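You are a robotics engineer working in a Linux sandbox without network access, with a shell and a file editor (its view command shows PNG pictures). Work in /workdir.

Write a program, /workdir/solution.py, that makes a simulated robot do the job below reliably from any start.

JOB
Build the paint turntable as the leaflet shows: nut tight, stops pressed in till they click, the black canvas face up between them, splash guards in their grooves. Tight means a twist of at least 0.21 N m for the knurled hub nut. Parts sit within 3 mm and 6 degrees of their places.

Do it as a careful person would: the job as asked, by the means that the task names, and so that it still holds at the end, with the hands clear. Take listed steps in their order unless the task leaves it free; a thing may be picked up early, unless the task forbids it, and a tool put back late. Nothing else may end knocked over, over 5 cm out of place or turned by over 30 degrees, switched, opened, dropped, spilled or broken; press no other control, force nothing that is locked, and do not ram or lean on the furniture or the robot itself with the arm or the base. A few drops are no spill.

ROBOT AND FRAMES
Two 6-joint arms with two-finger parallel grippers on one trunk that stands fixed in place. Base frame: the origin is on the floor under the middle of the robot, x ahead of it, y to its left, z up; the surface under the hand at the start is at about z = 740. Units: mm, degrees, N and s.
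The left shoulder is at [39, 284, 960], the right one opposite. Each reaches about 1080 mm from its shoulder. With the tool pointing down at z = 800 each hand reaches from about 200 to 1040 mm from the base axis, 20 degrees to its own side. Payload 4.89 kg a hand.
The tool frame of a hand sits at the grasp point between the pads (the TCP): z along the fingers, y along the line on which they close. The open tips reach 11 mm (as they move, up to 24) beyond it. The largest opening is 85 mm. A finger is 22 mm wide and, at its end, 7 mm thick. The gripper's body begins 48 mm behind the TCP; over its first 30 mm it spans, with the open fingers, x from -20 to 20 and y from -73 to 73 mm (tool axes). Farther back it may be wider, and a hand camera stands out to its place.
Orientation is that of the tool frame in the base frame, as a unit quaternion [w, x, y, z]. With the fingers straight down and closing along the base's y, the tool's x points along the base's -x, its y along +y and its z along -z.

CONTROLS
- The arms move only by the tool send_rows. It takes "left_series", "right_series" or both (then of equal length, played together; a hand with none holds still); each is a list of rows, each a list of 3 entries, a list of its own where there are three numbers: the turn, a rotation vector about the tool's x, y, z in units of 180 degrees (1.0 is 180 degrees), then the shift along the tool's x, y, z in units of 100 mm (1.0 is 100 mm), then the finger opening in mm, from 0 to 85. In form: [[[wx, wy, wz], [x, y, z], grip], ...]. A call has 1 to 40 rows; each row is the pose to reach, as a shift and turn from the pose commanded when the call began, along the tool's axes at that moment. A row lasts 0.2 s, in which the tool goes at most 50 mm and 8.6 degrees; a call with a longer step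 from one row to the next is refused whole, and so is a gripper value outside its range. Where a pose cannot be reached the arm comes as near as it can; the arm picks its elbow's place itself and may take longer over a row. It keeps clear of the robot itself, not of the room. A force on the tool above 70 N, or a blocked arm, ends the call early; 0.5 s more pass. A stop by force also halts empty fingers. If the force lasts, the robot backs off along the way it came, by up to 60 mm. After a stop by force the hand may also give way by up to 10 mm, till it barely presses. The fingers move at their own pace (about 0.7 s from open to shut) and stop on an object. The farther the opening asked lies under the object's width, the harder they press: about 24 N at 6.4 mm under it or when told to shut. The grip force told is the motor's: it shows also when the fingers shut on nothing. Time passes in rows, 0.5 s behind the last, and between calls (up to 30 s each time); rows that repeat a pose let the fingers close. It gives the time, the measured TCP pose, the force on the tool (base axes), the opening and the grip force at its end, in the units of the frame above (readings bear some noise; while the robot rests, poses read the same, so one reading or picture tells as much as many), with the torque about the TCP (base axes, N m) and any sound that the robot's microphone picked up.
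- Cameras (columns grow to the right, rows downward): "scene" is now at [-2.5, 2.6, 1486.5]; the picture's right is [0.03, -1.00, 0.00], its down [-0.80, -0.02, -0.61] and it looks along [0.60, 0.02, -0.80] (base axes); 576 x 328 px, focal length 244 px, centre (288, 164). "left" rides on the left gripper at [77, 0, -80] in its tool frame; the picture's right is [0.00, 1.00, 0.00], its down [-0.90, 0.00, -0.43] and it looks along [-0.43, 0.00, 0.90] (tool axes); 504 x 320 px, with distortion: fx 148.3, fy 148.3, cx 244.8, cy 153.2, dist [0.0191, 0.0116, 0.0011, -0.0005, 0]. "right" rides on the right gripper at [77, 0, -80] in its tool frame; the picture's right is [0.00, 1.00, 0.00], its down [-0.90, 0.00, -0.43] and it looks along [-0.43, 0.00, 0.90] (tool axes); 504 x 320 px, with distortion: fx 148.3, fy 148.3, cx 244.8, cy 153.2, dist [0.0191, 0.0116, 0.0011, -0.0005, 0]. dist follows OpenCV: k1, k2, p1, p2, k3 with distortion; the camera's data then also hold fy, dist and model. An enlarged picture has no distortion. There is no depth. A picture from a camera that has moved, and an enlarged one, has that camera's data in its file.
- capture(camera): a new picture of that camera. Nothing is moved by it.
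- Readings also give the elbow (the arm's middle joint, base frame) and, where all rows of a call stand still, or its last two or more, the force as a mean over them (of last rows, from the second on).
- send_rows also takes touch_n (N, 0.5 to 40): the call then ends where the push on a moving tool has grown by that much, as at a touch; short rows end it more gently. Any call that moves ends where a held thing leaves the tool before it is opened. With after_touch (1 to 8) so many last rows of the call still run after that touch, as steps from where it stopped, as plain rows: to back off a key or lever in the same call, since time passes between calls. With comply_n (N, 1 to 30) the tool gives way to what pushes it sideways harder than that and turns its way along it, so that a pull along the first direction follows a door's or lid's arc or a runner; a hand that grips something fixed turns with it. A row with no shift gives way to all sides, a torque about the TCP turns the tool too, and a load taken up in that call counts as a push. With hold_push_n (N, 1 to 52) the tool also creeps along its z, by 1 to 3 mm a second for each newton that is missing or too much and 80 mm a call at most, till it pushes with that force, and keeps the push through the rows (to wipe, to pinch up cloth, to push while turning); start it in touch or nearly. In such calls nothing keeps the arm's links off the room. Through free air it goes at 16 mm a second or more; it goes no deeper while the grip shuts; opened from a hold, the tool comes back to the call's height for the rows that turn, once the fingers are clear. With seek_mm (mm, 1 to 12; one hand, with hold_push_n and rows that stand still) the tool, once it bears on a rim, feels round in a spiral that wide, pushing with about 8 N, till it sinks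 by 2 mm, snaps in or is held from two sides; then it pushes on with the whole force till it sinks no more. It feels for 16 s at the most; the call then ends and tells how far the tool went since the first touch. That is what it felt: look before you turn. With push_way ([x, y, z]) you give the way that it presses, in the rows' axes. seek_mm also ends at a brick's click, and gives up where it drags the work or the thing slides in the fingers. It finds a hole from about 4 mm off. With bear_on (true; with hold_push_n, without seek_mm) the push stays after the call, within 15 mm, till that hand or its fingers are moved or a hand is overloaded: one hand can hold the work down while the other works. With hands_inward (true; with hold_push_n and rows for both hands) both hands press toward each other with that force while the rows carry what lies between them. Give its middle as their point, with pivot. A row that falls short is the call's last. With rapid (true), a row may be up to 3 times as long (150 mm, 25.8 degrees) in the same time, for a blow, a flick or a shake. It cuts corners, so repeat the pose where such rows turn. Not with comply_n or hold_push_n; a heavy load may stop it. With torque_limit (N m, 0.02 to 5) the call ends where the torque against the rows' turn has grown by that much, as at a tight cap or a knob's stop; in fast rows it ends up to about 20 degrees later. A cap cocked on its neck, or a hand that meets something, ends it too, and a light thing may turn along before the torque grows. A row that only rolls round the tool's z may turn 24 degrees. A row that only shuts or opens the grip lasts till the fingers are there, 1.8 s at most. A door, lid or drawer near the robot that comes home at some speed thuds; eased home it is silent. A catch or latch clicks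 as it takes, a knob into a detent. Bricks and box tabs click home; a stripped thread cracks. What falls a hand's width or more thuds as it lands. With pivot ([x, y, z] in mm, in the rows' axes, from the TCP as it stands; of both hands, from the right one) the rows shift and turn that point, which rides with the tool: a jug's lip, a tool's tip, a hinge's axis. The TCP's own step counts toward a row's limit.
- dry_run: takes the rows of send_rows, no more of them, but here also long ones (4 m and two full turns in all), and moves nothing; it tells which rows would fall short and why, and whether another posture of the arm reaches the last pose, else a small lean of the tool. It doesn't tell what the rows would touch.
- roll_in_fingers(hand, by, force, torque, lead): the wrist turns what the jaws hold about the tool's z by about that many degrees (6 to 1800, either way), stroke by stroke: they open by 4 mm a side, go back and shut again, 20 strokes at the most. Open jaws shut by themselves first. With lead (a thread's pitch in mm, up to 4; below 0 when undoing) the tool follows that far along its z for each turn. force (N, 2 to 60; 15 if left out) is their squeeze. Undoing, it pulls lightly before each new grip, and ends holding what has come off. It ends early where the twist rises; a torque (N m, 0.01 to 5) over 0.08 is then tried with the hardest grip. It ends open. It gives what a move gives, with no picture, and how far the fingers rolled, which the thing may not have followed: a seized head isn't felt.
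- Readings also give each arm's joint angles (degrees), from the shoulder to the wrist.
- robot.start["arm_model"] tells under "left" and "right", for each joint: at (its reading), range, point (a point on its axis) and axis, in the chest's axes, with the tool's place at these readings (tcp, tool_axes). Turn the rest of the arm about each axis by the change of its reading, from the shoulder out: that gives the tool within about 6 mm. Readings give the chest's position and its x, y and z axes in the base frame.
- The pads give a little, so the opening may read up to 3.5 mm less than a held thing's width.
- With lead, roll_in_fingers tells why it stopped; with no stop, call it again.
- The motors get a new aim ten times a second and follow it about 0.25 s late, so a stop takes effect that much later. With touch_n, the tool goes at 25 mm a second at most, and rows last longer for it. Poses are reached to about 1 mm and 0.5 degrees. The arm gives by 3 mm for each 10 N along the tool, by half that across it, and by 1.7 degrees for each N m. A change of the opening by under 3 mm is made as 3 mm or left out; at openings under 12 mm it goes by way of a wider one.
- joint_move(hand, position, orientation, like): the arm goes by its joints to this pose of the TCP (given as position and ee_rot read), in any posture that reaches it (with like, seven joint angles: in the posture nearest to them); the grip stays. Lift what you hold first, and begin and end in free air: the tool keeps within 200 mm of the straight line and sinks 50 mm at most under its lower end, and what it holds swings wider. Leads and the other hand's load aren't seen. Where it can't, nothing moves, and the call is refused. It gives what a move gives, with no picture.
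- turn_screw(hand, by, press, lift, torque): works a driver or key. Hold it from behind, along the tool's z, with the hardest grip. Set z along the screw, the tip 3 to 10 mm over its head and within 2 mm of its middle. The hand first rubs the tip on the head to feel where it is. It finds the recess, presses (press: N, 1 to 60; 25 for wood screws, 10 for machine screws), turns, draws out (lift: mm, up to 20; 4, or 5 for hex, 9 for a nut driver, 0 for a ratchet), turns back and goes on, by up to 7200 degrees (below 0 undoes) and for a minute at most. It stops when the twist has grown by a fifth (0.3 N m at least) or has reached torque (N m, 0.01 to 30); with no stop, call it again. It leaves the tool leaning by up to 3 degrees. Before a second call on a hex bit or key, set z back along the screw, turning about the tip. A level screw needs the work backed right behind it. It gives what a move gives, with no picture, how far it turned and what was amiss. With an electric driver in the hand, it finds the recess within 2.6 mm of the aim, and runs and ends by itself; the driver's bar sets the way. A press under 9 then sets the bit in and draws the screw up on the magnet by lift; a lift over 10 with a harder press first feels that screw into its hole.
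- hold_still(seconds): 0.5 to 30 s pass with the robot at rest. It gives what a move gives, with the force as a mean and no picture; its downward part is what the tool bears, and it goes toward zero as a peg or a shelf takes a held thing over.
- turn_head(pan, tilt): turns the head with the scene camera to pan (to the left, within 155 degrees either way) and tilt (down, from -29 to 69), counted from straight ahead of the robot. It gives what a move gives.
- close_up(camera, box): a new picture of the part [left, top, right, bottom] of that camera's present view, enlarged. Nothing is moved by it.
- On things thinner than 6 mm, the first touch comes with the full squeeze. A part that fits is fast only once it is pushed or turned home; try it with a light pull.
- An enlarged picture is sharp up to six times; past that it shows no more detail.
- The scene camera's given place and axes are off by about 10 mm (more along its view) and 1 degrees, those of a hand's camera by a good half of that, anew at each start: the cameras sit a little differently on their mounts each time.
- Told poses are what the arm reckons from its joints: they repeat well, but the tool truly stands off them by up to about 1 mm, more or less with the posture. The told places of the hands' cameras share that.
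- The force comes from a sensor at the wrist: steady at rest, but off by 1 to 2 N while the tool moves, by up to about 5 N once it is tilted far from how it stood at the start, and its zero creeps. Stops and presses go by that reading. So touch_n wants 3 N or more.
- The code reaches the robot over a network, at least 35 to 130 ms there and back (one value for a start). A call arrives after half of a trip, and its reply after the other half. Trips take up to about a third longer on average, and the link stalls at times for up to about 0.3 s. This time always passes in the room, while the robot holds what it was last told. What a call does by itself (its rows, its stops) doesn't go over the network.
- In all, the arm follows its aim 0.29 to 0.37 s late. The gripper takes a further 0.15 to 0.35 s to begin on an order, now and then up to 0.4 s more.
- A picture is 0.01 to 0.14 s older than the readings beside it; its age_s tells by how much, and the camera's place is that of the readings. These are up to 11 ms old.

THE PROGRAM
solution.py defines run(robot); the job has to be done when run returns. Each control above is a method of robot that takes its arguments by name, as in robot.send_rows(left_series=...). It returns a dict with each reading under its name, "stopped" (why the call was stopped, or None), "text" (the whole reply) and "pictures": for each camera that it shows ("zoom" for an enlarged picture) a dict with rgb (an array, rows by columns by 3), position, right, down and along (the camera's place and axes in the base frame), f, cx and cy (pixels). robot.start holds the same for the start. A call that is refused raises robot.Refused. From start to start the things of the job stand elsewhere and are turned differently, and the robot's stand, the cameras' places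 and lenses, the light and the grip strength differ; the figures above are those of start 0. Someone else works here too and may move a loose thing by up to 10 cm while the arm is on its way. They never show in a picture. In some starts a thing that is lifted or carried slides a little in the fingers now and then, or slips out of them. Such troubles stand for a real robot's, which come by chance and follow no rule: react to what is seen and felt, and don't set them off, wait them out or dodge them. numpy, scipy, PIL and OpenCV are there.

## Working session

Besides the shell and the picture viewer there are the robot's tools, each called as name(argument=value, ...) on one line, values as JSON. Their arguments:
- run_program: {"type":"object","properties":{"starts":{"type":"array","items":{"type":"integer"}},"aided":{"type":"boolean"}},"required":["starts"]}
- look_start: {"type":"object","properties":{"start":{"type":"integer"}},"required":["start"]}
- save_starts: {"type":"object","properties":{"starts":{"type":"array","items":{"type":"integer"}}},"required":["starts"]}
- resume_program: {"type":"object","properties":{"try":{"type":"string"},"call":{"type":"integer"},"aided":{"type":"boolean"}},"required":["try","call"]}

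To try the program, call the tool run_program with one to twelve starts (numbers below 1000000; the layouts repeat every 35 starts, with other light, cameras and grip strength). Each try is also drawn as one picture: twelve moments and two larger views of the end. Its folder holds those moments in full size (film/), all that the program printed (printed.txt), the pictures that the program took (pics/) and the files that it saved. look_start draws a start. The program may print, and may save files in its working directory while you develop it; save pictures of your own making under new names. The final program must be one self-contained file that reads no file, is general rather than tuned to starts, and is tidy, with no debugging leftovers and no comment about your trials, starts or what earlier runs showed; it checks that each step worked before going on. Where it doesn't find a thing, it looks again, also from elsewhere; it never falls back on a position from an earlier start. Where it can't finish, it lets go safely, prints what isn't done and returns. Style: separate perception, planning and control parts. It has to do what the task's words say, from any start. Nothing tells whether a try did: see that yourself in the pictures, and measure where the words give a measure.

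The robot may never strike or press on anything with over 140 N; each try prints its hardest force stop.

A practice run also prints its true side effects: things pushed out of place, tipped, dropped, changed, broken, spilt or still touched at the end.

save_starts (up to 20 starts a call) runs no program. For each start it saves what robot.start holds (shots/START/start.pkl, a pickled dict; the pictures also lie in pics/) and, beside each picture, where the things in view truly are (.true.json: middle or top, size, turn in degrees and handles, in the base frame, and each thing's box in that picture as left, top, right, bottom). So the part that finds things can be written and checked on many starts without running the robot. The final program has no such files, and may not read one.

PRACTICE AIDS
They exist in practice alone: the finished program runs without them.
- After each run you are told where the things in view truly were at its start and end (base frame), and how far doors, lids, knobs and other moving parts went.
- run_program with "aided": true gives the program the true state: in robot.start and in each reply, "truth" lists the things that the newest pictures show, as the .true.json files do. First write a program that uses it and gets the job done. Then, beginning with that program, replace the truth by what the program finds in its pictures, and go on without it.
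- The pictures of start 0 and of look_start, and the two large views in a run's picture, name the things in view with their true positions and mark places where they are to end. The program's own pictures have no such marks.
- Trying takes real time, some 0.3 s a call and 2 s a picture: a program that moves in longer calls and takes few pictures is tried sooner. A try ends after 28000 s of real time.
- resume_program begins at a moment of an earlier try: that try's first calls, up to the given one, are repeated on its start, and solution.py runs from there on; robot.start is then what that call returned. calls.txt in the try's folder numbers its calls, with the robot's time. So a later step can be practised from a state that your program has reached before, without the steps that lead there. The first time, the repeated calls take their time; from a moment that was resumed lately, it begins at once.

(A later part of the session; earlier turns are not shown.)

```bash
cd /workdir; cat src/f_*
```

```text
# ======================================================================================
# Planning: the bench as it is known, free paths, grasps and viewpoints
# ======================================================================================

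PARKED = {"left": tool_down((340, 580, 1100)), "right": tool_down((340, -510, 1150))}
OTHER = {"left": "right", "right": "left"}
HAND_CAMERA = Pose((77, 0, -80), rot(-25.35 * EY) @ rot(90 * EZ))
SIDE_COST = {"left": 0.0, "right": 0.5}
LINK_MARGIN, ARM_MARGIN, TRAVEL_MARGIN = 12.0, 10.0, 14.0


class Setback(Exception):
    """A step went wrong in a way that is worth another try."""


class NoWay(Setback):
    """An arm cannot get to a pose."""


class Bench:
    """The things found so far and the holders they came in."""

    def __init__(self):
        self.things, self.holders = [], []
        self.base = self.leaflet = None

    def all(self, shape):
        return [t for t in self.things if t.shape is shape]

    def solids(self, without=()):
        things = [t for t in (self.base, self.leaflet, *self.things) if t and t not in without]
        return [s for t in things for s in t.solids()] + self.holders

    def obstacles(self, without=()):
        """The solids, the table, and the ground behind the leaflet, which no camera surveys."""
        behind = [slab(216, 156, -150, 6).placed(LEAFLET.solids[0].pose), block((-215, -600, 0), (215, -150, 275)),
                  block((-320, -600, 0), (320, -230, 275))]
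        table = block((150, -1500, TABLE_Z - 100), (2000, 1500, TABLE_Z))
        return [table, *(s.placed(self.leaflet.pose) for s in behind), *self.solids(without)]

    def move(self, thing, pose):
        """Puts a level thing at a pose, with all that is mounted on it."""
        change = pose @ thing.pose.inv()
        for rider in {thing, *(t for t in self.things if t.rides_on(thing))}:
            rider.pose = (change @ rider.pose).levelled()

    def add_holders(self):
        """Adds what the parts stand in or on, and the corner past the leaflet where the paint is kept."""
        for shape, beyond, half_width, top in ((WASHER, 22, 17, 6), (STOP, 30, 17, 14), (GUARD, 20, 68, 28)):
            places = np.array([t.pose.p for t in self.all(shape)])
            first, last = max(itertools.product(places, places), key=lambda pair: np.linalg.norm(pair[0] - pair[1]))
            row = upright(*(first + last)[:2] / 2, TABLE_Z, bearing_of(last - first))
            self.holders.append(slab(np.linalg.norm(last - first) / 2 + beyond, half_width, 0, top).placed(row))
        self.holders += [drum(7, -18, 0).placed(t.pose) for t in self.all(WASHER)]
        canvas = self.all(CANVAS)[0].pose
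        self.holders += [slab(x, y, -40, 0).placed(canvas) for x, y in ((72, 33), (33, 72))]
        corner = upright(canvas.p[0], self.leaflet.pose.p[1], TABLE_Z)
        self.holders += [block((x, -500, 0), (500, y, 195)).placed(corner) for x, y in ((10, -95), (80, -55))]


def arm_balls(side, q, opening):
    return np.vstack([link_balls(side, q), placed_balls(gripper_balls(opening), tool_pose(side, q))])


def load_balls(shape, pose_in_tool):
    points = np.vstack([thinned(shape.edges, 90)[:, :3], shape.edges[shape.edges[:, 2].argmin(), :3]])
    points = np.vstack([points, *(s.pose(-s.half[2] * EZ) for s in shape.solids)])
    return np.c_[pose_in_tool(points), np.zeros(len(points))]


def hand_balls(opening, shape=None, pose_in_tool=None):
    """Balls in the tool frame that cover the gripper and what it holds."""
    return np.vstack([gripper_balls(opening), *([load_balls(shape, pose_in_tool)] if shape else [])])


class Space:
    """The room that one arm has between solids and the balls of the other arm."""

    def __init__(self, side, solids, other_arm):
        self.side, self.solid_list, self.solids, self.other_arm = side, solids, Solids(solids), other_arm

    def gaps(self, q, body):
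        """How far the arm with this hand keeps from each solid, and from the other arm."""
        links = link_balls(self.side, q) + vec(0, 0, 0, LINK_MARGIN)
        balls = np.vstack([links, placed_balls(body, tool_pose(self.side, q))])
        apart = cdist(balls[:, :3], self.other_arm[:, :3]) - balls[:, 3:] - self.other_arm[:, 3]
        return np.r_[(self.solids.distances(balls[:, :3]) - balls[:, 3]).min(axis=1), apart.min() - ARM_MARGIN]

    def joints(self, tool):
        q = solve_joints(self.side, tool)
        return q if joints_allowed(q) else None

    def cost(self, tool, body, least_gap=-0.4):
        """How cramped a tool pose is; infinite if it is out of reach or touches something."""
        q = self.joints(tool)
        if q is None:
            return math.inf
        gaps = self.gaps(q, body)
        if gaps.min() < least_gap:
            return math.inf
        room = np.r_[q - JOINT_LOW, JOINT_HIGH - q]
        return np.exp(-gaps / 7).sum() + 0.7 * np.exp(-room / 9).sum() + 0.1 * (q[5] / 90) ** 2

    def line_cost(self, tools, body, least_gap=-0.4):
        """The mean cost along straight moves through some tool poses."""
        costs = [self.cost(tools[0], body, least_gap)]
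        for a, b in zip(tools, tools[1:]):
            count = max(1, math.ceil(a.gap(b)[0] / 22))
            for k in range(count):
                if costs[-1] < math.inf:
                    costs.append(self.cost(a.toward(b, (k + 1) / count), body, least_gap))
            if costs[-1] == math.inf or np.abs(self.joints(a) - self.joints(b)).max() > 60:
                return math.inf
        return np.mean(costs)

    def lets_pass(self, shape, poses):
        """Tells whether a thing gets through some poses without closing in on a solid."""
        steps = [a.toward(b, t) for a, b in zip(poses, poses[1:]) for t in np.linspace(0, 1, 2 + int(a.gap(b)[0] / 8))]
        gaps = (self.solids.distances(pose(shape.edges[::2, :3])).min(axis=1) for pose in steps)
        least = np.minimum(next(gaps) - 0.3, 4.0)
        return all(np.all(gap >= least) for gap in gaps)

    def raised(self, tool, z):
        """Joint angles with the tool as it is turned but at a height, drawn toward the shoulder as reach requires."""
        inward = unit(flat(SHOULDER * MIRROR[self.side] - tool.p))
        options = (self.joints(tool.at_height(max(z, tool.p[2])).shifted(10 * k * inward)) for k in range(25))
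        return next((q for q in options if q is not None), None)

    def route(self, start, goal, body, upside=None):
        """Joint angles to pass on the way to a tool pose; upside is the tool's direction that has to stay up."""
        end, here = self.joints(goal), tool_pose(self.side, start)
        if end is None:
            raise NoWay(f"the {self.side} arm does not reach {goal.p.round()}")
        ends = np.minimum(self.gaps(start, body), self.gaps(end, body))

        def free(a, b, margin):
            count = 2 + int(np.abs((b - a) * vec(1, 1, 0.7, 0.4, 0.4, 0.2)).sum() / 1.2)
            for t in sorted(np.linspace(0, 1, count), key=lambda t: (t * 7.3) % 1):
                q = a + t * (b - a)
                if np.any(self.gaps(q, body) < np.minimum(margin, ends - 1.0)):
                    return False
                if upside is not None and (tool_pose(self.side, q).R @ upside)[2] < 0.85:
                    return False
            return True

        heights = [z for z in range(int(min(here.p[2], goal.p[2])) + 30, 1300, 35)]
        lifts = [[self.raised(here, z), self.raised(goal, z)] for z in heights]
        detours = [[a, self.joints(here.toward(goal, 0.5).shifted(vec(dx, dy, 0)).at_height(z)), b]
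                   for (a, b), z in zip(lifts[2::2], heights[2::2]) for dx in (0, -150) for dy in (150, -150, 0)]
        for margin in (TRAVEL_MARGIN, TRAVEL_MARGIN / 3):
            for vias in ([], *lifts, *detours):
                stations = [start, *vias, end]
                if all(q is not None for q in vias) and all(free(a, b, margin) for a, b in zip(stations, stations[1:])):
                    return stations[1:]
        raise NoWay(f"no free path for the {self.side} arm to {goal.p.round()}")

    def seen_share(self, tool, points, opening, carried=()):
        """The share of the points that the hand's camera would see from a tool pose."""
        camera = tool @ HAND_CAMERA
        q = camera.inv()(points)
        inside = (np.abs(q[:, 0]) < 1.4 * q[:, 2]) & (np.abs(q[:, 1]) < 0.9 * q[:, 2])
        own = [s.placed(tool) for s in (*gripper_blockers(opening), *carried)]
        return (inside & unhidden(camera.p, points, [*own, *self.solid_list])).mean()

    def viewpoint(self, tools, points, body, opening, carried=()):
        """Of some tool poses, the earlier ones preferred, a free one that shows the points well."""
        best, best_score = None, -math.inf
        for rank, tool in enumerate(tools):
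            score = self.seen_share(tool, points, opening, carried) - 0.3 * rank / len(tools)
            if score > best_score:
                score -= 0.05 * self.cost(tool, body, 8.0)
                if score > best_score:
                    best, best_score = tool, score
        if best is None:
            raise NoWay(f"no free viewpoint for the {self.side} hand")
        return best


def poses_around(tool):
    """Poses near a tool pose and turned like it, the nearest first."""
    shifts = [vec(x, y, z) for x in range(-30, 151, 30) for y in (0, 40, -40, 75, -75) for z in (0, 35, 70)]
    ahead = upright(0, 0, 0, bearing_of(-tool.R[:, 0])).R
    return [tool.shifted(ahead @ s) for s in sorted(shifts, key=np.linalg.norm)]


def poses_facing(point, distance, yaw=0.0, lean=0.0):
    """Tool poses whose camera looks at a point from about this distance, turn and lean, the closest to these first."""
    options = itertools.product(range(-180, 180, 30), (0, 12, 24, 36), (0, 40, 90))
    poses = []
    for turn, more_lean, farther in sorted(options, key=lambda o: abs(o[0]) / 60 + o[1] / 12 + o[2] / 50):
        tool = tool_down((0, 0, 0), yaw + turn, lean + more_lean)
        camera = point - (distance + farther) * (tool.R @ unit(vec(-0.14, 0, 1)))
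        poses.append(tool.shifted(camera - tool(HAND_CAMERA.p)))
    return poses


class Grasp:
    """A way to hold a thing: the tool's pose in the thing's frame as it closes and once it has lifted.

    The hand comes from back, opened to wide; drop is how far over a floor the thing is let go, for the fingertips' sake.
    """

    def __init__(self, tool, width, wide, back, cost=0.0, lifted=None, drop=0.0):
        self.tool, self.width, self.wide, self.back, self.cost = tool, width, wide, back, cost
        self.lifted, self.drop = lifted or tool, drop
        self.shut, self.release = width - 8.0 if width > 20 else 0.0, min(wide, width + 11)


def tips_at(point, tool, width):
    """The tool so shifted that its fingertips, shut on this width, end at a point."""
    return Pose(point - tool.R[:, 2] * tip_reach(width), tool.R)


def touching(point, tool):
    """The tool so shifted that the lowest part of its shut fingertips lies at a point."""
    corners = np.array([(*c, tip_reach(0)) for c in rectangle(10.5, 6.5)]) @ tool.R.T
    return Pose(point - np.average(corners, axis=0, weights=np.exp(corners[:, 2].min() - corners[:, 2])), tool.R)


def round_grasps(width, tips, leans, rise):
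    """Across a round thing, the fingertips this high over its foot."""
    grasps = []
    for yaw, lean, gap in itertools.product(range(0, 360, 15), leans, (13, 7)):
        corner = 11 * abs(math.sin(math.radians(lean)))
        height = tips + corner if tips > 0 else tips
        grasps.append(Grasp(tips_at(height * EZ, tool_down(EZ, yaw, lean), width), width, width + gap, rise * EZ,
                            abs(lean) / 25 + (13 - gap) / 10, drop=max(0.0, 1 + corner - height) * (tips < 0)))
    return grasps


def bar_grasps():
    grasps = []
    for yaw, offset, lean, roll in itertools.product((0, 180), (50, 65, 80, -50), (0, 10, 20, 30, 40), (0, 12, -12)):
        tool = tool_down(EZ, yaw, lean).turned(roll * EX)
        tips = (2 + 11 * math.sin(math.radians(lean)) + abs(roll) / 3) * EZ - offset * heading(yaw)
        cost = lean / 50 + abs(roll) / 8 + abs(offset - 50) / 200
        grasps += [Grasp(tips_at(tips, tool, 24), 24, wide, -45 * tool.R[:, 2], cost + (38 - wide) / 10)
                   for wide in (38, 32)]
    return grasps


def guard_grasps():
    return [Grasp(tips_at(71 * EZ - 17 * heading(yaw), tool_down(EZ, yaw, lean), 5), 5, 22, 50 * EZ, abs(lean) / 15)
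            for yaw in (0, 180) for lean in (0, 12, -12)]


def canvas_grasps():
    """From the side near a corner, where the canvas overhangs its block; it swings level with the pads as it lifts."""
    grasps = []
    for edge, corner, skew, pitch, side in itertools.product(QUARTERS, (50, -50), range(-40, 41, 10),
                                                             (4, 8, 12, 16, 20), (1, -1)):
        tips, yaw = upright(0, 0, 0, edge)((-55, corner, 9)), edge + skew
        tool = tips_at(tips + pitch / 3 * EZ, tool_level(EZ, yaw, pitch, side), 18)
        grasps.append(Grasp(tool, 18, 52, -45 * heading(yaw), abs(skew) / 80 + pitch / 30,
                            tips_at(tips, tool_level(EZ, yaw, 0, side), 18)))
    return grasps


GRASPS = {WASHER: round_grasps(34, -5, (0, 8, 16), 45), BEARING: round_grasps(40, 2, (0, 15, -15), 45),
          HUB: round_grasps(56, 6, (0, 15, -15, 30), 68), NUT: round_grasps(32, 2, (0, 15, -15), 45),
          STOP: round_grasps(26, 1.5, (0,), 45), ORANGE_BAR: bar_grasps(), GREEN_BAR: bar_grasps(),
          GUARD: guard_grasps(), CANVAS: canvas_grasps()}


LIFT_FREE = {GUARD: 22.0, STOP: 11.0, WASHER: 4.0}


class Seat:
    """Where a thing belongs on its parent.

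    The poses are equally good and in the parent's frame; entry is how far above them the thing comes free;
    marks are points of the parent that the carrying hand's camera has to see to tell where the seat is,
    and turn is by how much that view may correct the parent's turn. A thing that stops less than slack short is in.
    """

    def __init__(self, parent, poses, entry, marks=None, turn=0.0, slack=3.0):
        self.parent, self.poses, self.entry = parent, poses, entry
        self.marks, self.turn, self.slack = marks, turn, slack

    def places(self):
        return [self.parent.pose @ p for p in self.poses]

    def nearest(self, pose):
        return min(self.places(), key=lambda p: sum(p.gap(pose)))


def turns_at(x, z, yaws=range(0, 360, 15)):
    return [upright(x, 0, z, yaw) for yaw in yaws]


def way_out(space, thing, grasp):
    """Tool poses that lift a grasped thing free: straight up, or else sideways first. None if there are none."""
    tool, hold = thing.pose @ grasp.tool, grasp.tool.inv()
    rise = {GUARD: 112.0, HUB: 35.0}.get(thing.shape, 45.0)
    first = tool.raised(LIFT_FREE.get(thing.shape, 4.0) + 3)
    slides = [d * heading(yaw) for d in (15, 40, 70, 110) for yaw in range(0, 360, 30)]
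    for slide in (0 * EX, *slides):
        path = [first, first.shifted(slide), tool.shifted(slide).raised(rise)]
        if (space.lets_pass(thing.shape, [pose @ hold for pose in path])
                and space.line_cost(path, gripper_balls(grasp.width), 0.9) < math.inf):
            return path
    return None


def best_place(space, grasp, places, entry):
    """The cost of the least cramped of some places for a thing in this grasp, and that place."""
    shut, options = gripper_balls(grasp.width), [(math.inf, 0)]
    tools = [place.raised(grasp.drop) @ grasp.lifted for place in places]
    rough = [space.cost(tool, shut) for tool in tools]
    for k in (k for k in np.argsort(rough)[:3] if rough[k] < math.inf):
        away = tools[k].shifted(places[k].R @ grasp.back)
        options.append((space.line_cost([tools[k], tools[k].raised(entry + 12 - grasp.drop)], shut)
                        + 0.5 * space.line_cost([tools[k], away], gripper_balls(grasp.release)), k))
    cost, k = min(options)
    return cost, places[k]


Plan = collections.namedtuple("Plan", "cost side grasp place")


def grasp_plans(spaces, thing, seat):
    """Ways to move a thing to its seat with one grasp, the best first."""
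    options, plans = [], []
    for space, grasp in itertools.product(spaces, GRASPS[thing.shape]):
        cost = space.cost(thing.pose @ grasp.tool, gripper_balls(grasp.wide))
        if cost < math.inf:
            options.append((cost + SIDE_COST[space.side] + grasp.cost, space, grasp))
    for cost, space, grasp in sorted(options, key=lambda option: option[0]):
        if sum(plan.side == space.side for plan in plans) >= 8:
            continue
        tool = thing.pose @ grasp.tool
        hover = tool.shifted(thing.pose.R @ grasp.back)
        cost += 0.5 * space.line_cost([tool, hover], gripper_balls(grasp.wide))
        if cost < math.inf:
            place_cost, place = best_place(space, grasp, seat.places(), seat.entry)
            if place_cost < math.inf and way_out(space, thing, grasp):
                cost += 1.5 * (1 - space.seen_share(hover, thing.pose(thing.shape.core), grasp.wide))
                plans.append(Plan(cost + place_cost, space.side, grasp, place))
    return sorted(plans, key=lambda plan: plan.cost)


def drag_plans(spaces, bar):
    """Ways (side, tool, way) to draw a bar by a fingertip on its end to where it is easily grasped, the best first."""
    def hardship(pose):
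        return min(space.cost(pose @ g.tool, gripper_balls(g.wide)) + g.cost for space in spaces
                   for g in GRASPS[bar.shape][::2] if g.cost < 1)

    shut, plans = gripper_balls(0), []
    for space, spot in itertools.product(spaces, bar.pose([(x, 0, BAR_HEIGHT) for x in (92, -92)])):
        tools = [touching(spot, tool_down(EZ, yaw).turned(lean * heading(axis)))
                 for yaw in range(-120, 121, 60) for axis in range(0, 360, 10) for lean in (10, 20, 30, 38, 45)]
        tools = cheapest(tools, lambda tool: space.cost(tool, shut) + 1 + tool.R[2, 2])[:6]
        for way in (d * heading(yaw) for d in (70, 110, 150) for yaw in range(0, 360, 30)) if tools else ():
            if space.lets_pass(bar.shape, [bar.pose, bar.pose.shifted(way)]):
                ease = 2 * min(hardship(bar.pose.shifted(way)), 9) + np.linalg.norm(way) / 150
                plans += [(ease + space.line_cost([tool, tool.shifted(way), tool.shifted(way).raised(35)], shut)
                           + space.cost(tool, shut), space.side, tool, way) for tool in tools]
    return [plan[1:] for plan in cheapest(plans, lambda plan: plan[0])]


def cheapest(options, cost):
    """The options that are possible at all, the cheapest first."""
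    costs = [cost(option) for option in options]
    return [options[k] for k in np.argsort(costs) if costs[k] < math.inf]


def bar_ends(bars):
    """Frames at the middle of the cross whose x runs out along each half of each bar."""
    return [bar.pose @ upright(0, 0, 0, yaw) for bar in bars for yaw in (0, 180)]


def straddle(end, radius, lean, opening):
    """The tool with a finger on either side of a bar's end, its camera outward."""
    return end @ tips_at(vec(radius, 0, 4 + lean / 30), tool_down(EZ, 180, lean), opening)


def pressing_poses(spaces, knobs):
    """The cost and, for each side, the tool pose that lays shut fingertips on one of two knobs."""
    best_cost, best_tools, shut = math.inf, None, gripper_balls(0)
    for order in (knobs, knobs[::-1]):
        options = []
        for space, knob, other in zip(spaces, order, order[::-1]):
            tools = [(tips_at(knob, tool_down(EZ, yaw).turned(lean * np.cross(EZ, unit(knob - other))), 0), lean)
                     for yaw in range(-180, 180, 20) for lean in (0, 8, 16)]
            costs = [(space.line_cost([tool.raised(6), tool.raised(40)], shut) + lean / 10, tool) for tool, lean in tools]
            options.append([(cost, tool, arm_balls(space.side, space.joints(tool), 0)) for cost, tool in costs
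                            if cost < math.inf and space.joints(tool) is not None])
        for a, b in itertools.product(*options):
            if a[0] + b[0] < best_cost:
                apart = (cdist(a[2][:, :3], b[2][:, :3]) - a[2][:, 3:] - b[2][:, 3]).min()
                cost = a[0] + b[0] + 8 * math.exp(-(apart - 35) / 12)
                if apart > 35 and cost < best_cost:
                    best_cost, best_tools = cost, {spaces[0].side: a[1], spaces[1].side: b[1]}
    return best_cost, best_tools
```

```bash
cd /workdir; cat src/g_* src/i_*
```

```text
# ======================================================================================
# Control: the hands
# ======================================================================================

GIVE = 0.3  # how far an arm yields along its tool for each newton


class Slipped(Setback):
    """The held thing has left the fingers."""


class Link:
    """The robot's calls and its latest readings."""

    def __init__(self, robot):
        self.robot, self.readings = robot, dict(robot.start)

    def call(self, name, **arguments):
        try:
            reply = getattr(self.robot, name)(**arguments)
        except self.robot.Refused as refusal:
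            raise Setback(f"{name} was refused: {refusal}") from refusal
        self.readings.update(reply)
        return reply

    def enlarge(self, camera, lens, place, points, margin):
        """A picture from a camera at a place, enlarged to show some points with a margin in mm round them."""
        q = place.inv()(points)
        depth, size = np.maximum(q[:, 2:], 30), vec(*lens["rgb"].shape[1::-1])
        pixels = vec(lens["cx"], lens["cy"]) + lens["f"] * q[:, :2] / depth
        pad = 1.25 * margin * lens["f"] / depth
        low, high = np.clip((pixels - pad).min(axis=0), 0, size), np.clip((pixels + pad).max(axis=0), 0, size)
        half = size / 2 * np.clip(((high - low) / size).max(), 1 / 6, 0.9)
        middle = np.clip((low + high) / 2, half + 0.01, size - half - 0.01)
        return self.call("close_up", camera=camera, box=[*map(float, middle - half), *map(float, middle + half)])[
            "pictures"]["zoom"]


def paced(path, step, turn):
    """Poses along path(t) for t up to 1, eased in and out, at most step and turn apart."""
    fine = np.linspace(0, 1, 25)
    poses = [path(t) for t in fine]
    length = np.cumsum([0, *(1e-6 + (a.gap(b) / vec(step, turn)).max() for a, b in zip(poses, poses[1:]))])
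    u = np.linspace(0, 1, 1 + math.ceil(1.5 * length[-1]))[1:]
    return [path(t) for t in np.interp((3 - 2 * u) * u * u * length[-1], length, fine)]


class Hand:
    """One arm with its gripper and camera. load is the thing it holds, hold that thing's pose in the tool frame."""

    def __init__(self, link, side):
        self.link, self.side, self.lens = link, side, link.readings["pictures"][side]
        self.grip, self.mount, self.brightness = 85.0, Pose(), None
        self.load = self.hold = self.empty_below = None

    def reading(self, name):
        return self.link.readings[f"{self.side}_{name}"]

    @property
    def pose(self):
        w, x, y, z = self.reading("ee_rot")
        return Pose(self.reading("position"), Rotation.from_quat([x, y, z, w]).as_matrix())

    @property
    def joints(self):
        read = np.delete(self.reading("joint angles"), 2)
        solved = solve_joints(self.side, self.pose, near_roll=read[5])
        return solved if solved is not None and np.abs(solved - read).max() < 8 else read

    @property
    def width(self):
        return float(np.clip(self.reading("gripper_width"), 0, 85))

    def balls(self):
        """Balls in the tool frame that cover the gripper, as it is and as it is told to be, and its load."""
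        if self.load:
            return hand_balls(round(self.width), self.load.shape, self.hold)
        return np.vstack([gripper_balls(opening) for opening in {round(self.width), round(self.grip)}])

    def rows(self, poses):
        here = self.pose.inv()
        return [[(rotvec_of(d.R) / 180).tolist(), (d.p / 100).tolist(), float(self.grip)]
                for d in (here @ pose for pose in poses)]

    def play(self, poses, **options):
        """Moves through the poses, a row each. Tells whether a touch that was asked for ended the move."""
        while poses:
            here = self.pose
            count = next((k for k, pose in enumerate(poses[:40]) if here.gap(pose)[1] > 165), 40)
            if np.any(here.gap(poses[0]) > vec(49, 8.4)):
                poses, count = paced(lambda t: here.toward(poses[0], t), 20, 4) + poses[1:], 1
            stopped = self.link.call("send_rows", **{f"{self.side}_series": self.rows(poses[:count])}, **options)["stopped"]
            poses = poses[count:]
            if self.load:
                self.load.pose = self.pose @ self.hold
            if self.load and ("left the tool" in (stopped or "") or self.width < self.empty_below):
                self.load = None
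                raise Slipped(f"what the {self.side} hand held slipped out")
            if stopped and "as much as was asked" in stopped:
                return True
            if stopped:
                raise Setback(stopped)
        return False

    def legs(self, poses, step, turn):
        ends = [self.pose, *poses]
        return [p for a, b in zip(ends, poses) for p in paced(functools.partial(a.toward, b), step, turn)]

    def go(self, *poses, step=30.0, turn=6.0):
        """Moves in straight lines."""
        self.play(self.legs(poses, step, turn))

    def sweep(self, stations, step, turn):
        """Moves by way of some joint angles."""
        poses = []
        for a, b in zip([self.joints, *stations], stations):
            poses += paced(lambda t: tool_pose(self.side, a + t * (b - a)), step, turn)
        self.play(poses)

    def settle(self, pose, within_mm=0.55, within_degrees=0.35):
        """Moves to a pose nearby and corrects what the arm fell short of it."""
        for _ in range(3):
            if np.all(self.pose.gap(pose) < vec(within_mm, within_degrees)):
                return
            self.go(pose)
        if np.any(self.pose.gap(pose) > vec(3, 2)):
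            raise Setback(f"the {self.side} hand does not get to {pose.p.round()}")

    def feel(self, pose, force, step=4.0):
        """Moves toward a pose till something pushes back; gives the way that was left, 0 without a touch."""
        here = self.pose
        count = 1 + int(max(here.gap(pose) / vec(step, 4.0)))
        touched = self.play([here.toward(pose, (k + 1) / count) for k in range(count)], touch_n=force)
        return max(0.0, (pose.p - self.pose.p) @ unit(pose.p - here.p)) if touched else 0.0

    def thread_down(self, tool, heights, enough):
        """Sinks through some heights over a tool pose, going on from wherever a lead-in pushes the hand.

        Tells whether it got down to the height that is enough.
        """
        floor, height = tool.p[2], math.inf
        for _ in range(8):
            rest = [tool.at_height(floor + h) for h in heights if h < height - 0.5]
            touched = self.play(rest, touch_n=3.5)
            tool, last, height = self.pose, height, self.pose.p[2] - floor
            if not touched or height < enough or height > last - 0.6:
                break
        return height < enough

    def jaws(self, opening):
        self.grip = opening
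        self.play([self.pose])

    def seize(self, thing, grasp):
        """Shuts the fingers on a thing; tells whether they hold it."""
        short = (thing.pose @ grasp.tool).inv()(self.pose.p) * vec(1, 0, 1)
        self.jaws(grasp.shut)
        if abs(self.width - grasp.width) < (grasp.width - grasp.shut) / 2 and self.reading("grasp_force") > 5:
            self.load, self.hold = thing, grasp.lifted.inv().shifted(-short)
            self.empty_below, thing.parent = (grasp.width + grasp.shut) / 2, None
        return bool(self.load)

    def let_go(self, opening):
        self.load = None
        self.jaws(opening)

    def screw(self, travel, pitch, twist):
        """Turns what lies between the fingers down its thread; tells whether the twist was reached near its end."""
        turned, expected = 0.0, 360 * travel / pitch
        for _ in range(12):
            reply = self.link.call("roll_in_fingers", hand=self.side, by=float(np.clip(expected + 240 - turned, 360, 1800)),
                                   force=15, torque=twist, lead=pitch)
            self.grip, turned = self.width, turned + reply["fingers rolled"]
            if "torque asked" in (reply["stopped"] or "") and turned > expected - 480:
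                return True
            if turned > expected + 1080:
                break
        return False

    def blockers(self):
        return [s.placed(self.pose) for s in gripper_blockers(self.width)]

    def look(self, points, margin):
        picture = self.link.enlarge(self.side, self.lens, self.pose @ HAND_CAMERA @ self.mount, points, margin)
        return View(picture, self.mount, self.blockers(), self.brightness)


class Rig:
    """Both hands, moving among the things on the bench."""

    def __init__(self, robot):
        self.link, self.bench = Link(robot), Bench()
        self.hands = {side: Hand(self.link, side) for side in OTHER}

    def other(self, hand):
        return self.hands[OTHER[hand.side]]

    def space(self, hand, without=(), other_at=None):
        """The room of a hand, with the other one where it is or, if given, at another pose."""
        other = self.other(hand)
        q = other.joints if other_at is None else solve_joints(other.side, other_at)
        return Space(hand.side, self.bench.obstacles([hand.load, *without]), arm_balls(other.side, q, round(other.width)))

    def space_alone(self, hand, without=()):
        return self.space(hand, without, PARKED[OTHER[hand.side]])

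    def travel(self, hand, goal):
        if np.all(hand.pose.gap(goal) < vec(2, 1)):
            return
        upside = hand.hold.R[:, 2] if hand.load else None
        stations = self.space(hand).route(hand.joints, goal, hand.balls(), upside)
        hand.sweep(stations, *((28, 4) if hand.load and hand.load.shape is CANVAS else (44, 7.8)))
        hand.settle(goal, 2.5, 1.2)

    def park(self, hand):
        self.travel(hand, PARKED[hand.side])

    def give_room(self, hand):
        """Parks the other hand."""
        self.park(self.other(hand))

    def move_to_see(self, hand, tools, points, without=()):
        """Moves to the best of some tool poses for a view of the points."""
        carried = [s.placed(hand.hold) for s in hand.load.shape.solids] if hand.load else []
        space = self.space(hand)
        space.solid_list = self.bench.solids([hand.load, *without]) + self.other(hand).blockers()
        self.travel(hand, space.viewpoint(tools, points, hand.balls(), hand.width if hand.load else hand.grip, carried))

    def play_both(self, poses):
        """Moves both hands together through their poses."""
        reply = self.link.call("send_rows", **{f"{side}_series": self.hands[side].rows(poses[side]) for side in poses})
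        if reply["stopped"]:
            raise Setback(reply["stopped"])
        return reply

    def press_both(self, tools, push):
        """From above, lowers both hands past their tool poses till each pushes so hard; counts the clicks heard."""
        def move(depths):
            return self.play_both({side: [tool.raised(-d) for d in depths] for side, tool in tools.items()})

        move([-15, -8, -4, -4, -4])
        zero = {side: hand.reading("force")[2] for side, hand in self.hands.items()}
        clicks = move([*np.arange(-3, 6.1, 1.0), 6, 6])["text"].count("snap")
        for _ in range(3):
            lacking = {side: push - hand.reading("force")[2] + zero[side] for side, hand in self.hands.items()}
            if max(lacking.values()) < 3:
                break
            deeper = {side: [hand.pose.raised(-GIVE * lacking[side] * t) for t in (0.3, 0.6, 1, 1, 1)]
                      for side, hand in self.hands.items()}
            clicks += self.play_both(deeper)["text"].count("snap")
        move([-4, -10, -20, -35, -35])
        return clicks
# ======================================================================================
# Control: taking things and setting them on their seats
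# ======================================================================================

# offsets tried when a thing does not go in: along its x and y, and about its z
NUDGES = [vec(0, 0, 0), vec(0, 0, 0), vec(0, 1, 0), vec(0, -1, 0), vec(1, 0, 0), vec(-1, 0, 0), vec(0, 0, 1),
          vec(0, 0, -1), vec(0, 0, 0)]
CRAMPED = 4.5


class Lost(Setback):
    """A thing is not where it was believed to be."""


class Carrier:
    """Moves single things, checking each stage."""

    def __init__(self, rig, lookout):
        self.rig, self.lookout, self.bench = rig, lookout, rig.bench

    def spaces(self, thing):
        return [self.rig.space_alone(hand, [thing]) for hand in self.rig.hands.values()]

    def plans(self, thing, seat):
        return grasp_plans(self.spaces(thing), thing, seat)

    def mount(self, thing, seat):
        """Gets a thing onto its seat, beginning anew after a setback."""
        for _ in range(6):
            hand, plan = self.reach_for(thing, seat)
            try:
                self.carry(hand, thing, plan, seat)
            except (Lost, Slipped) as setback:
                print(f"{thing.shape.name}: {setback}")
            if self.is_seated(hand, thing, seat):
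                thing.parent = seat.parent
                return
            self.lookout.find_again(hand, thing)
        raise Missing(f"the {thing.shape.name} cannot be mounted")

    def carry(self, hand, thing, plan, seat):
        """Takes a thing to its seat, or back if it does not go in."""
        origin = Seat(Thing(thing.shape, thing.pose), [Pose()], LIFT_FREE.get(thing.shape, 0.0))
        self.take(hand, thing, plan.grasp)
        try:
            self.set_down(hand, plan.grasp, seat, plan.place)
        except Setback:
            if hand.load:
                self.set_down(hand, plan.grasp, origin, origin.parent.pose)
            raise

    def is_seated(self, hand, thing, seat):
        """Looks whether a thing that left the hand at or over its seat lies on it."""
        last, thing.pose = thing.pose, seat.nearest(thing.pose)
        if np.linalg.norm(flat(last.p - thing.pose.p)) < 12 and self.lookout.confirm(self.witness(hand, thing), thing):
            return True
        thing.pose = last
        return False

    def witness(self, hand, thing):
        """The hand whose camera can see a thing that this hand has hold of."""
        return self.rig.other(hand) if thing.shape is CANVAS else hand

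    def reach_for(self, thing, seat):
        """Brings a hand before the thing, by the best plan to which there is a free path."""
        plans = self.plans(thing, seat)
        for _ in range(3):
            if thing.shape not in (ORANGE_BAR, GREEN_BAR) or any(plan.cost < CRAMPED for plan in plans):
                break
            self.draw_nearer(thing)
            plans = self.plans(thing, seat)
        for plan in plans:
            hand = self.rig.hands[plan.side]
            try:
                self.rig.give_room(hand)
                hand.grip = plan.grasp.wide
                self.rig.travel(hand, thing.pose @ plan.grasp.tool.shifted(plan.grasp.back))
                return hand, plan
            except NoWay:
                continue
        raise Missing(f"no hand can get at the {thing.shape.name}")

    def draw_nearer(self, bar):
        """Draws a bar over the table, with shut fingertips on its end, to where there is more room."""
        for side, tool, way in drag_plans(self.spaces(bar), bar)[:30]:
            hand, in_bar = self.rig.hands[side], bar.pose.inv() @ tool
            try:
                self.rig.give_room(hand)
                hand.grip = 0.0
                self.rig.travel(hand, tool.raised(35))
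            except NoWay:
                continue
            if self.lookout.update(hand, bar):
                tool = bar.pose @ in_bar
                hand.go(tool.raised(35))
                if hand.feel(tool.raised(-4), 3.0, 2.0):
                    pressed = hand.pose.raised(-1.8)
                    hand.go(pressed, pressed.shifted(way), step=8)
                    bar.pose = bar.pose.shifted(way)
                hand.go(hand.pose.raised(35), step=12)
            if not self.lookout.update(hand, bar, reach=30, turn=30):
                self.lookout.find_again(hand, bar)
            return

    def take(self, hand, thing, grasp):
        """From before a thing: looks at it, takes hold of it and lifts it free."""
        if self.witness(hand, thing) is hand and not self.lookout.update(hand, thing, reach=12):
            raise Lost("it is not where it was seen")
        tool, space = thing.pose @ grasp.tool, self.rig.space(hand, [thing])
        before, path = tool.shifted(thing.pose.R @ grasp.back), way_out(space, thing, grasp)
        if not path or space.line_cost([tool, before], gripper_balls(grasp.wide), -2.0) == math.inf:
            raise Setback("there is no room for the fingers")
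        hand.settle(before, 1.5, 1.0)
        if hand.feel(tool, 5.0) < 2.0:
            hand.settle(tool, 1.0, 0.6)
            hand.seize(thing, grasp)
        if not hand.load:
            hand.jaws(grasp.wide)
            hand.go(before, step=12)
            raise Lost("the fingers did not get round it")
        hand.go(*path, step=8 if thing.shape is CANVAS else 14)

    def aim(self, hand, seat, place):
        """Brings the held thing just over its seat, as both are seen now; gives the seat's place."""
        thing = hand.load

        def over_seat(clearance):
            return seat.nearest(place).raised(seat.entry + clearance) @ hand.hold.inv()

        for _ in range(3):
            if seat.marks is None:
                break
            marks = seat.parent.pose(seat.marks)
            self.rig.move_to_see(hand, poses_around(over_seat(22)), marks + 0.5 * EZ)
            if self.lookout.update(hand, seat.parent, seat.marks, turn=seat.turn):
                break
            self.lookout.find_base(hand)
        else:
            raise Setback(f"the {seat.parent.shape.name} is not to be seen")
        self.rig.travel(hand, over_seat(12 if seat.marks is None else 6))
        if self.witness(hand, thing) is hand:
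            self.lookout.measure_load(hand)
        else:
            self.lookout.watch_load(hand)
        return seat.nearest(place)

    def set_down(self, hand, grasp, seat, place):
        """Lowers the held thing onto its seat, lets go and draws back."""
        thing = hand.load
        for nudge in NUDGES:
            place = self.aim(hand, seat, place)
            tool = place @ upright(*nudge[:2], 0, nudge[2] * min(1.5, 50 / thing.shape.radius)) @ hand.hold.inv()
            hand.settle(tool.raised(seat.entry + 3))
            if self.lower(hand, tool, grasp, seat):
                hand.let_go(grasp.release)
                thing.pose = place
                hand.go(hand.pose.shifted(place.R @ grasp.back), step=14)
                return
            hand.go(tool.raised(seat.entry + 12), step=12)
        raise Setback(f"the {thing.shape.name} does not go onto its seat")

    def lower(self, hand, tool, grasp, seat):
        """Lowers the held thing, slowly where it enters its seat and where it lands; tells whether it got there."""
        heights, end = [seat.entry + 1.5], grasp.drop or -2.5
        while heights[-1] > end:
            heights.append(max(end, heights[-1] - (4.5 if 8 < heights[-1] < seat.entry - 7 else 1.5)))
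        return hand.thread_down(tool, heights, grasp.drop + seat.slack)
```

```bash
cd /workdir; cat src/h_*
```

```text
# ======================================================================================
# Perception with the moving cameras
# ======================================================================================

# how many there are of each part, and how high over the table each stands in its holder
STOCK = {GUARD: (4, 6), CANVAS: (1, 40), ORANGE_BAR: (1, 0), GREEN_BAR: (1, 0), HUB: (1, 0), STOP: (4, 14),
         WASHER: (2, 18), BEARING: (1, 0), NUT: (1, 0)}
FOUND, CONFIRMED = 0.6, 0.48
SPINDLE_TIP, STUD_TIP = ring(5, SPINDLE_TOP)[::4, :3], ring(5, STUD_TOP)[::4, :3]
LUG_MARKS = np.vstack([STUD_TIP, ring(24, 30.5)[::7, :3]])
NOTCH_MARKS = outline(rectangle(22, 12), BAR_HEIGHT, 11.0)[:, :3]


class Missing(Exception):
    """Something that the job needs cannot be found or done."""


def best(fits):
    return max(fits, key=lambda fit: fit.merit, default=None)


class Lookout:
    """Finds the things, and keeps what the bench knows of them true."""

    def __init__(self, rig):
        self.rig, self.bench, self.link = rig, rig.bench, rig.link

    def look(self, hand, points, margin):
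        view = hand.look(points, margin)
        view.blockers += self.rig.other(hand).blockers()
        return view

    def overview(self):
        """Finds the base, and the leaflet that faces it, roughly with the head's camera."""
        rough = vec(FREE, FREE, 15, 1.5, 1.5, FREE)
        for pan, tilt in ((-8, 48), (-28, 48), (12, 48), (-8, 36), (-8, 60)):
            self.link.call("turn_head", pan=pan, tilt=tilt)
            lens = self.link.call("capture", camera="scene")["pictures"]["scene"]
            camera = View(lens).camera
            middle = camera.p + camera.R[:, 2] * (TABLE_Z - camera.p[2]) / camera.R[2, 2]
            view = View(self.link.enlarge("scene", lens, camera, middle[None] + 60 * EZ, 270))
            base = best(search(view, BASE, upright(*middle), 420, 45, 3, rough))
            if base and base.merit > FOUND and base.shown > 0.7:
                self.bench.base = Thing(BASE, base.pose.levelled().at_height(TABLE_Z))
                leaflet = best(search(view, LEAFLET, upright(*base.pose.p).shifted(-260 * EY), 200, 15, 4, rough,
                                      self.bench.solids()))
                if leaflet and leaflet.merit > 0.8 and leaflet.shown > 0.7:
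                    self.bench.leaflet = Thing(LEAFLET, leaflet.pose.levelled().at_height(TABLE_Z))
                    return
        raise Missing("the base or the leaflet is not to be seen")

    def calibrate(self, hand):
        """Learns how the hand's camera sits on its mount, from views of the bare base from afar and from near."""
        base = self.bench.base
        self.rig.give_room(hand)
        hand.grip = 85.0
        for _ in range(4):
            try:
                far = [self.view_base(hand, yaw, aside) for yaw, aside in ((0, 95), (-90, -95))]
                hand.mount, pose, agreement = mount_error(far, base.pose)
                base.pose = pose.levelled().at_height(TABLE_Z)
                near = [self.view_spindle(hand, yaw) for yaw in (-110, -20, 70)]
                mount, pose, agreement = mount_error(far + near, base.pose)
                if agreement > 0.7:
                    hand.mount, base.pose = mount, pose.levelled().at_height(TABLE_Z)
                    return
            except Setback as setback:
                print(f"calibrating again: {setback}")
            hand.mount = Pose()
        raise Missing(f"the {hand.side} camera's views of the base do not agree")

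    def view_base(self, hand, yaw, aside):
        base = self.bench.base
        for margin, reach in ((15, 45), (110, 140), (15, 45), (110, 140), (15, 45)):
            corners = base.pose(np.array([(*c, POST_TOP + 1) for c in rectangle(125, 125)]))
            if margin < 50:
                self.rig.move_to_see(hand, poses_facing(base.pose.p + aside * heading(yaw + 90), 350, yaw)[:12], corners)
            view = self.look(hand, corners, margin)
            fit = best(f for dz in range(-28, 29, 8) for f in search(view, BASE, base.pose.raised(dz), reach,
                                                                     reach / 5, 1, UNSURE))
            if fit and fit.merit > FOUND:
                base.pose = fit.pose.levelled().at_height(TABLE_Z)
                if margin < 50:
                    hand.brightness = view.brightness
                    return fit.match
        raise Setback("the base is not where it was seen")

    def view_spindle(self, hand, yaw):
        base = self.bench.base
        self.rig.travel(hand, tool_down(base.pose.p + 10 * heading(yaw) + 125 * EZ, yaw))
        view = self.look(hand, base.pose(SPINDLE_TIP), 12)
        fit = refine(view, BASE, base.pose, vec(5, 5, 0.5, 0.01, 0.01, 0.01))
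        if fit.support < 0.7:
            raise Setback("the spindle is not where it was seen")
        return fit.match

    def measure_leaflet(self, hand):
        leaflet = self.bench.leaflet
        board = leaflet.pose(LEAFLET.edges[::6, :3])
        for distance, turn in ((470, 0), (520, 20), (520, -20)):
            tools = poses_facing(board.mean(axis=0), distance, leaflet.pose.yaw - 90 + turn, 48)
            self.rig.move_to_see(hand, tools[:12], board + 5 * leaflet.pose.R[:, 1])
            fit = best(search(self.look(hand, board, 35), LEAFLET, leaflet.pose, 60, 6, 3, vec(FREE, FREE, 2, 0.7, 0.7, FREE),
                              self.bench.base.solids()))
            if fit and fit.merit > FOUND:
                leaflet.pose = fit.pose.levelled().at_height(TABLE_Z)
                return
        raise Missing("the leaflet is not where the head's camera saw it")

    def view_table(self, hand, point, yaw, half_size=(150, 200), without=()):
        """A view of the table round a point, if the hand can get to one."""
        try:
            self.rig.move_to_see(hand, poses_facing(point, 350, yaw), point[None] + 130 * EZ, without)
        except NoWay:
            return
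        yield self.look(hand, point + np.array([(*c, 40) for c in rectangle(*half_size)]), 0), point

    def bench_views(self, hand):
        """Views of the table, one after the other: before and behind the base first, then all round it."""
        spots = [(-295, -100), (300, -40), (-160, 80), (-295, -250), (0, 150), (300, 130), (300, -200), (0, -100)]
        for yaw, (x, y) in itertools.product((0, -60), spots):
            yield from self.view_table(hand, self.bench.base.pose.p + vec(x, y, 0), yaw)

    def sightings(self, view, shape, near, floor, reach, but=None):
        """Fits that could be a thing of this shape which is not yet known, or is the one thing left out."""
        others = self.bench.solids([but])
        fits = search(view, shape, upright(*near[:2], floor), reach, count=3 + STOCK[shape][0], others=others)
        return [fit for fit in fits if fit.merit > FOUND and self.in_sight(fit, shape, but) > 0.55]

    def in_sight(self, fit, shape, but=None):
        return fit.match.view.shows(fit.pose(shape.spots), self.bench.solids([but])).mean()

    def is_vacant(self, shape, pose, but=None):
        known = [s for t in (self.bench.base, self.bench.leaflet, *self.bench.things) if t is not but for s in t.solids()]
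        inner = np.vstack([shape.spots, shape.core]) - 0.8 * EZ
        return Solids(known).distances(pose(inner)).min() > -0.5

    def take_stock(self, hand):
        """Finds all parts of the kit, looking from more and more places till none is missing."""
        def missing():
            return [shape for shape, (count, _) in STOCK.items() if len(self.bench.all(shape)) < count]

        def views():
            for number, view in enumerate(self.bench_views(hand)):
                yield view
                for shape in missing() if number % 4 == 2 else ():
                    for fellow in self.bench.all(shape)[:1]:
                        yield from self.view_table(hand, fellow.pose.at_height(TABLE_Z).p, -8 * number)

        seen = []
        for number, (view, point) in enumerate(views()):
            seen += [(fit, shape) for shape in missing()
                     for fit in self.sightings(view, shape, point, TABLE_Z + STOCK[shape][1], 340)]
            if number >= 2:
                for fit, shape in sorted(seen, key=lambda s: -s[0].merit * self.in_sight(*s)):
                    pose = fit.pose.levelled().at_height(TABLE_Z + STOCK[shape][1])
                    if shape in missing() and self.is_vacant(shape, pose) and self.in_sight(fit, shape) > 0.4:
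                        self.bench.things.append(Thing(shape, pose))
                if not missing():
                    self.bench.add_holders()
                    return
        raise Missing("not found: " + ", ".join(shape.name for shape in missing()))

    def look_at(self, hand, points, margin):
        """A view of those of the points that the hand itself does not hide."""
        plain = unhidden((hand.pose @ HAND_CAMERA).p, points, hand.blockers())
        return self.look(hand, points[plain] if plain.sum() > 3 else points, margin)

    def sight(self, hand, thing, marks=None, reach=10.0, turn=8.0):
        """The pose of a level thing near where it is believed to be, from where the hand is; None if it is not there."""
        shape, others = thing.shape, self.bench.solids([thing])
        view = self.look_at(hand, thing.pose(shape.outline if marks is None else marks), reach)
        spread = np.r_[RESTING[:5], turn]
        fit = refine(view, shape, thing.pose, spread, others)
        if fit.merit < 0.7:
            fit = best([fit, *search(view, shape, thing.pose, reach, turn, 2, spread, others)])
        is_seen = fit.merit > CONFIRMED or (marks is not None and fit.support > 0.62)
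        return fit.pose.levelled().at_height(thing.pose.p[2]) if is_seen else None

    def update(self, hand, thing, marks=None, reach=10.0, turn=8.0):
        """Corrects the place of a thing and of what it bears; tells whether it was seen."""
        pose = self.sight(hand, thing, marks, reach, turn)
        if pose:
            self.bench.move(thing, pose)
        return bool(pose)

    def sights_from_above(self, hand, thing, distance, reach=10.0, turn=8.0):
        """The poses in which a thing is seen from one side after the other."""
        points = thing.pose(thing.shape.outline)
        for yaw in (0, -70, 70):
            tools = poses_facing(points.mean(axis=0), distance, yaw * MIRROR[hand.side][1])
            try:
                self.rig.move_to_see(hand, tools, thing.pose(thing.shape.spots) + EZ, [thing])
            except NoWay:
                continue
            yield from filter(None, [self.sight(hand, thing, None, reach, turn)])

    def update_cross(self, hand):
        """Finds how the cross stands, which turns freely on the spindle."""
        (hub,), (orange,), (green,), (canvas,) = map(self.bench.all, (HUB, ORANGE_BAR, GREEN_BAR, CANVAS))
        guide = canvas if canvas.parent else green
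        for _ in range(2):
            for pose in self.sights_from_above(hand, guide, 235, 10, 30):
                self.bench.move(hub, pose @ guide.pose.inv() @ hub.pose)
                if guide is green and self.update(hand, orange):
                    self.bench.move(green, pose)
                return
            self.find_base(hand)
        raise Missing("the cross is not to be seen")

    def confirm(self, hand, thing):
        """Tells whether a thing is seen to lie where it was set down, and notes how."""
        looks = itertools.chain([self.sight(hand, thing)], self.sights_from_above(hand, thing, 150 + thing.shape.radius))
        for pose in filter(None, looks):
            if np.all(pose.gap(thing.pose) < vec(3.0, 6.0)):
                self.bench.move(thing, pose)
                return True
        return False

    def find_base(self, hand):
        """Looks for the base from above, after it was not where it had been."""
        base = self.bench.base
        for yaw in (0, -90, 60):
            corners = base.pose(np.array([(*c, POST_TOP + 1) for c in rectangle(125, 125)]))
            self.rig.move_to_see(hand, poses_facing(base.pose.p, 365, yaw), corners)
            others = self.bench.solids([base, *(t for t in self.bench.things if t.rides_on(base))])
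            fit = best(search(self.look(hand, corners, 100), BASE, base.pose, 140, 45, 3, RESTING, others))
            if fit and fit.support > CONFIRMED:
                self.bench.move(base, fit.pose.levelled().at_height(TABLE_Z))
                return
        raise Missing("the base is gone")

    def find_again(self, hand, thing):
        """Looks for a part round its last place, then all over the bench."""
        last, base = thing.pose.p.copy(), self.bench.base
        thing.parent, hand.grip = None, 85.0

        def views():
            for yaw in (0, -90, 90):
                yield from self.view_table(hand, vec(*last[:2], TABLE_Z), yaw, (140, 150), [thing])
            yield from self.bench_views(hand)

        floors = {TABLE_Z, TABLE_Z + PLATE_TOP, TABLE_Z + STOCK[thing.shape][1]}
        for view, point in views():
            fits = []
            for floor in floors:
                for fit in self.sightings(view, thing.shape, point, floor, 280, thing):
                    on_base = np.abs(base.pose.inv()(fit.pose.p)[:2]).max() < 134
                    if on_base == (floor == TABLE_Z + PLATE_TOP) and self.is_vacant(thing.shape, fit.pose, thing):
                        fits.append((fit.merit, floor, fit.pose))
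            for _, floor, pose in sorted(fits, key=lambda f: -f[0])[:2]:
                thing.pose = pose.levelled().at_height(floor)
                pose = next(self.sights_from_above(hand, thing, 150 + thing.shape.radius), None)
                if pose:
                    thing.pose = pose
                    return
        raise Missing(f"the {thing.shape.name} is gone or lies so that it cannot be taken")

    def measure_load(self, hand):
        """Measures how the held thing sits in the fingers.

        One view tells its depth poorly, so that is taken from the grasp unless the thing is seen to have slid.
        """
        thing, tool = hand.load, hand.pose
        view = self.look_at(hand, thing.pose(thing.shape.outline), 8)
        spin = 3.0 if thing.shape is HUB else 0.5

        def loosely(guess):
            return refine(view, thing.shape, guess, vec(4, 1, 3, 2, 5, spin), (), 2.5, tool.R)

        fit = refine(view, thing.shape, thing.pose, vec(4, 2, 0.05, 0.2, 0.3 + thing.shape.radius / 60, spin), (), 2.0,
                     tool.R)
        if fit.support < max(0.8, loosely(fit.pose).support - 0.04) or fit.pose.gap(thing.pose)[0] > 2.0:
            slid = max((loosely(thing.pose.turned(tilt * tool.R[:, 1], tool(10 * EZ)).shifted(tool.R @ vec(x, 0, z)))
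                        for tilt in (0, 6, -6, 14, -14) for x in (0, 3, -3) for z in (0, 3, 7)), key=lambda f: f.support)
            fit = slid if slid.support > fit.support + 0.04 else fit
        if fit.support < CONFIRMED:
            raise Setback(f"the {thing.shape.name} does not sit in the fingers as it should")
        thing.pose, hand.hold = fit.pose, tool.inv() @ fit.pose

    def watch_load(self, hand):
        """Measures with the other hand's camera how a flat thing, held level by its faces, sits in the fingers."""
        thing = hand.load
        pose = next(self.sights_from_above(self.rig.other(hand), thing, 235, 25, 30), None)
        if not pose:
            raise Setback(f"the {thing.shape.name} does not sit in the fingers as it should")
        thing.pose, hand.hold = pose, hand.pose.inv() @ pose
```

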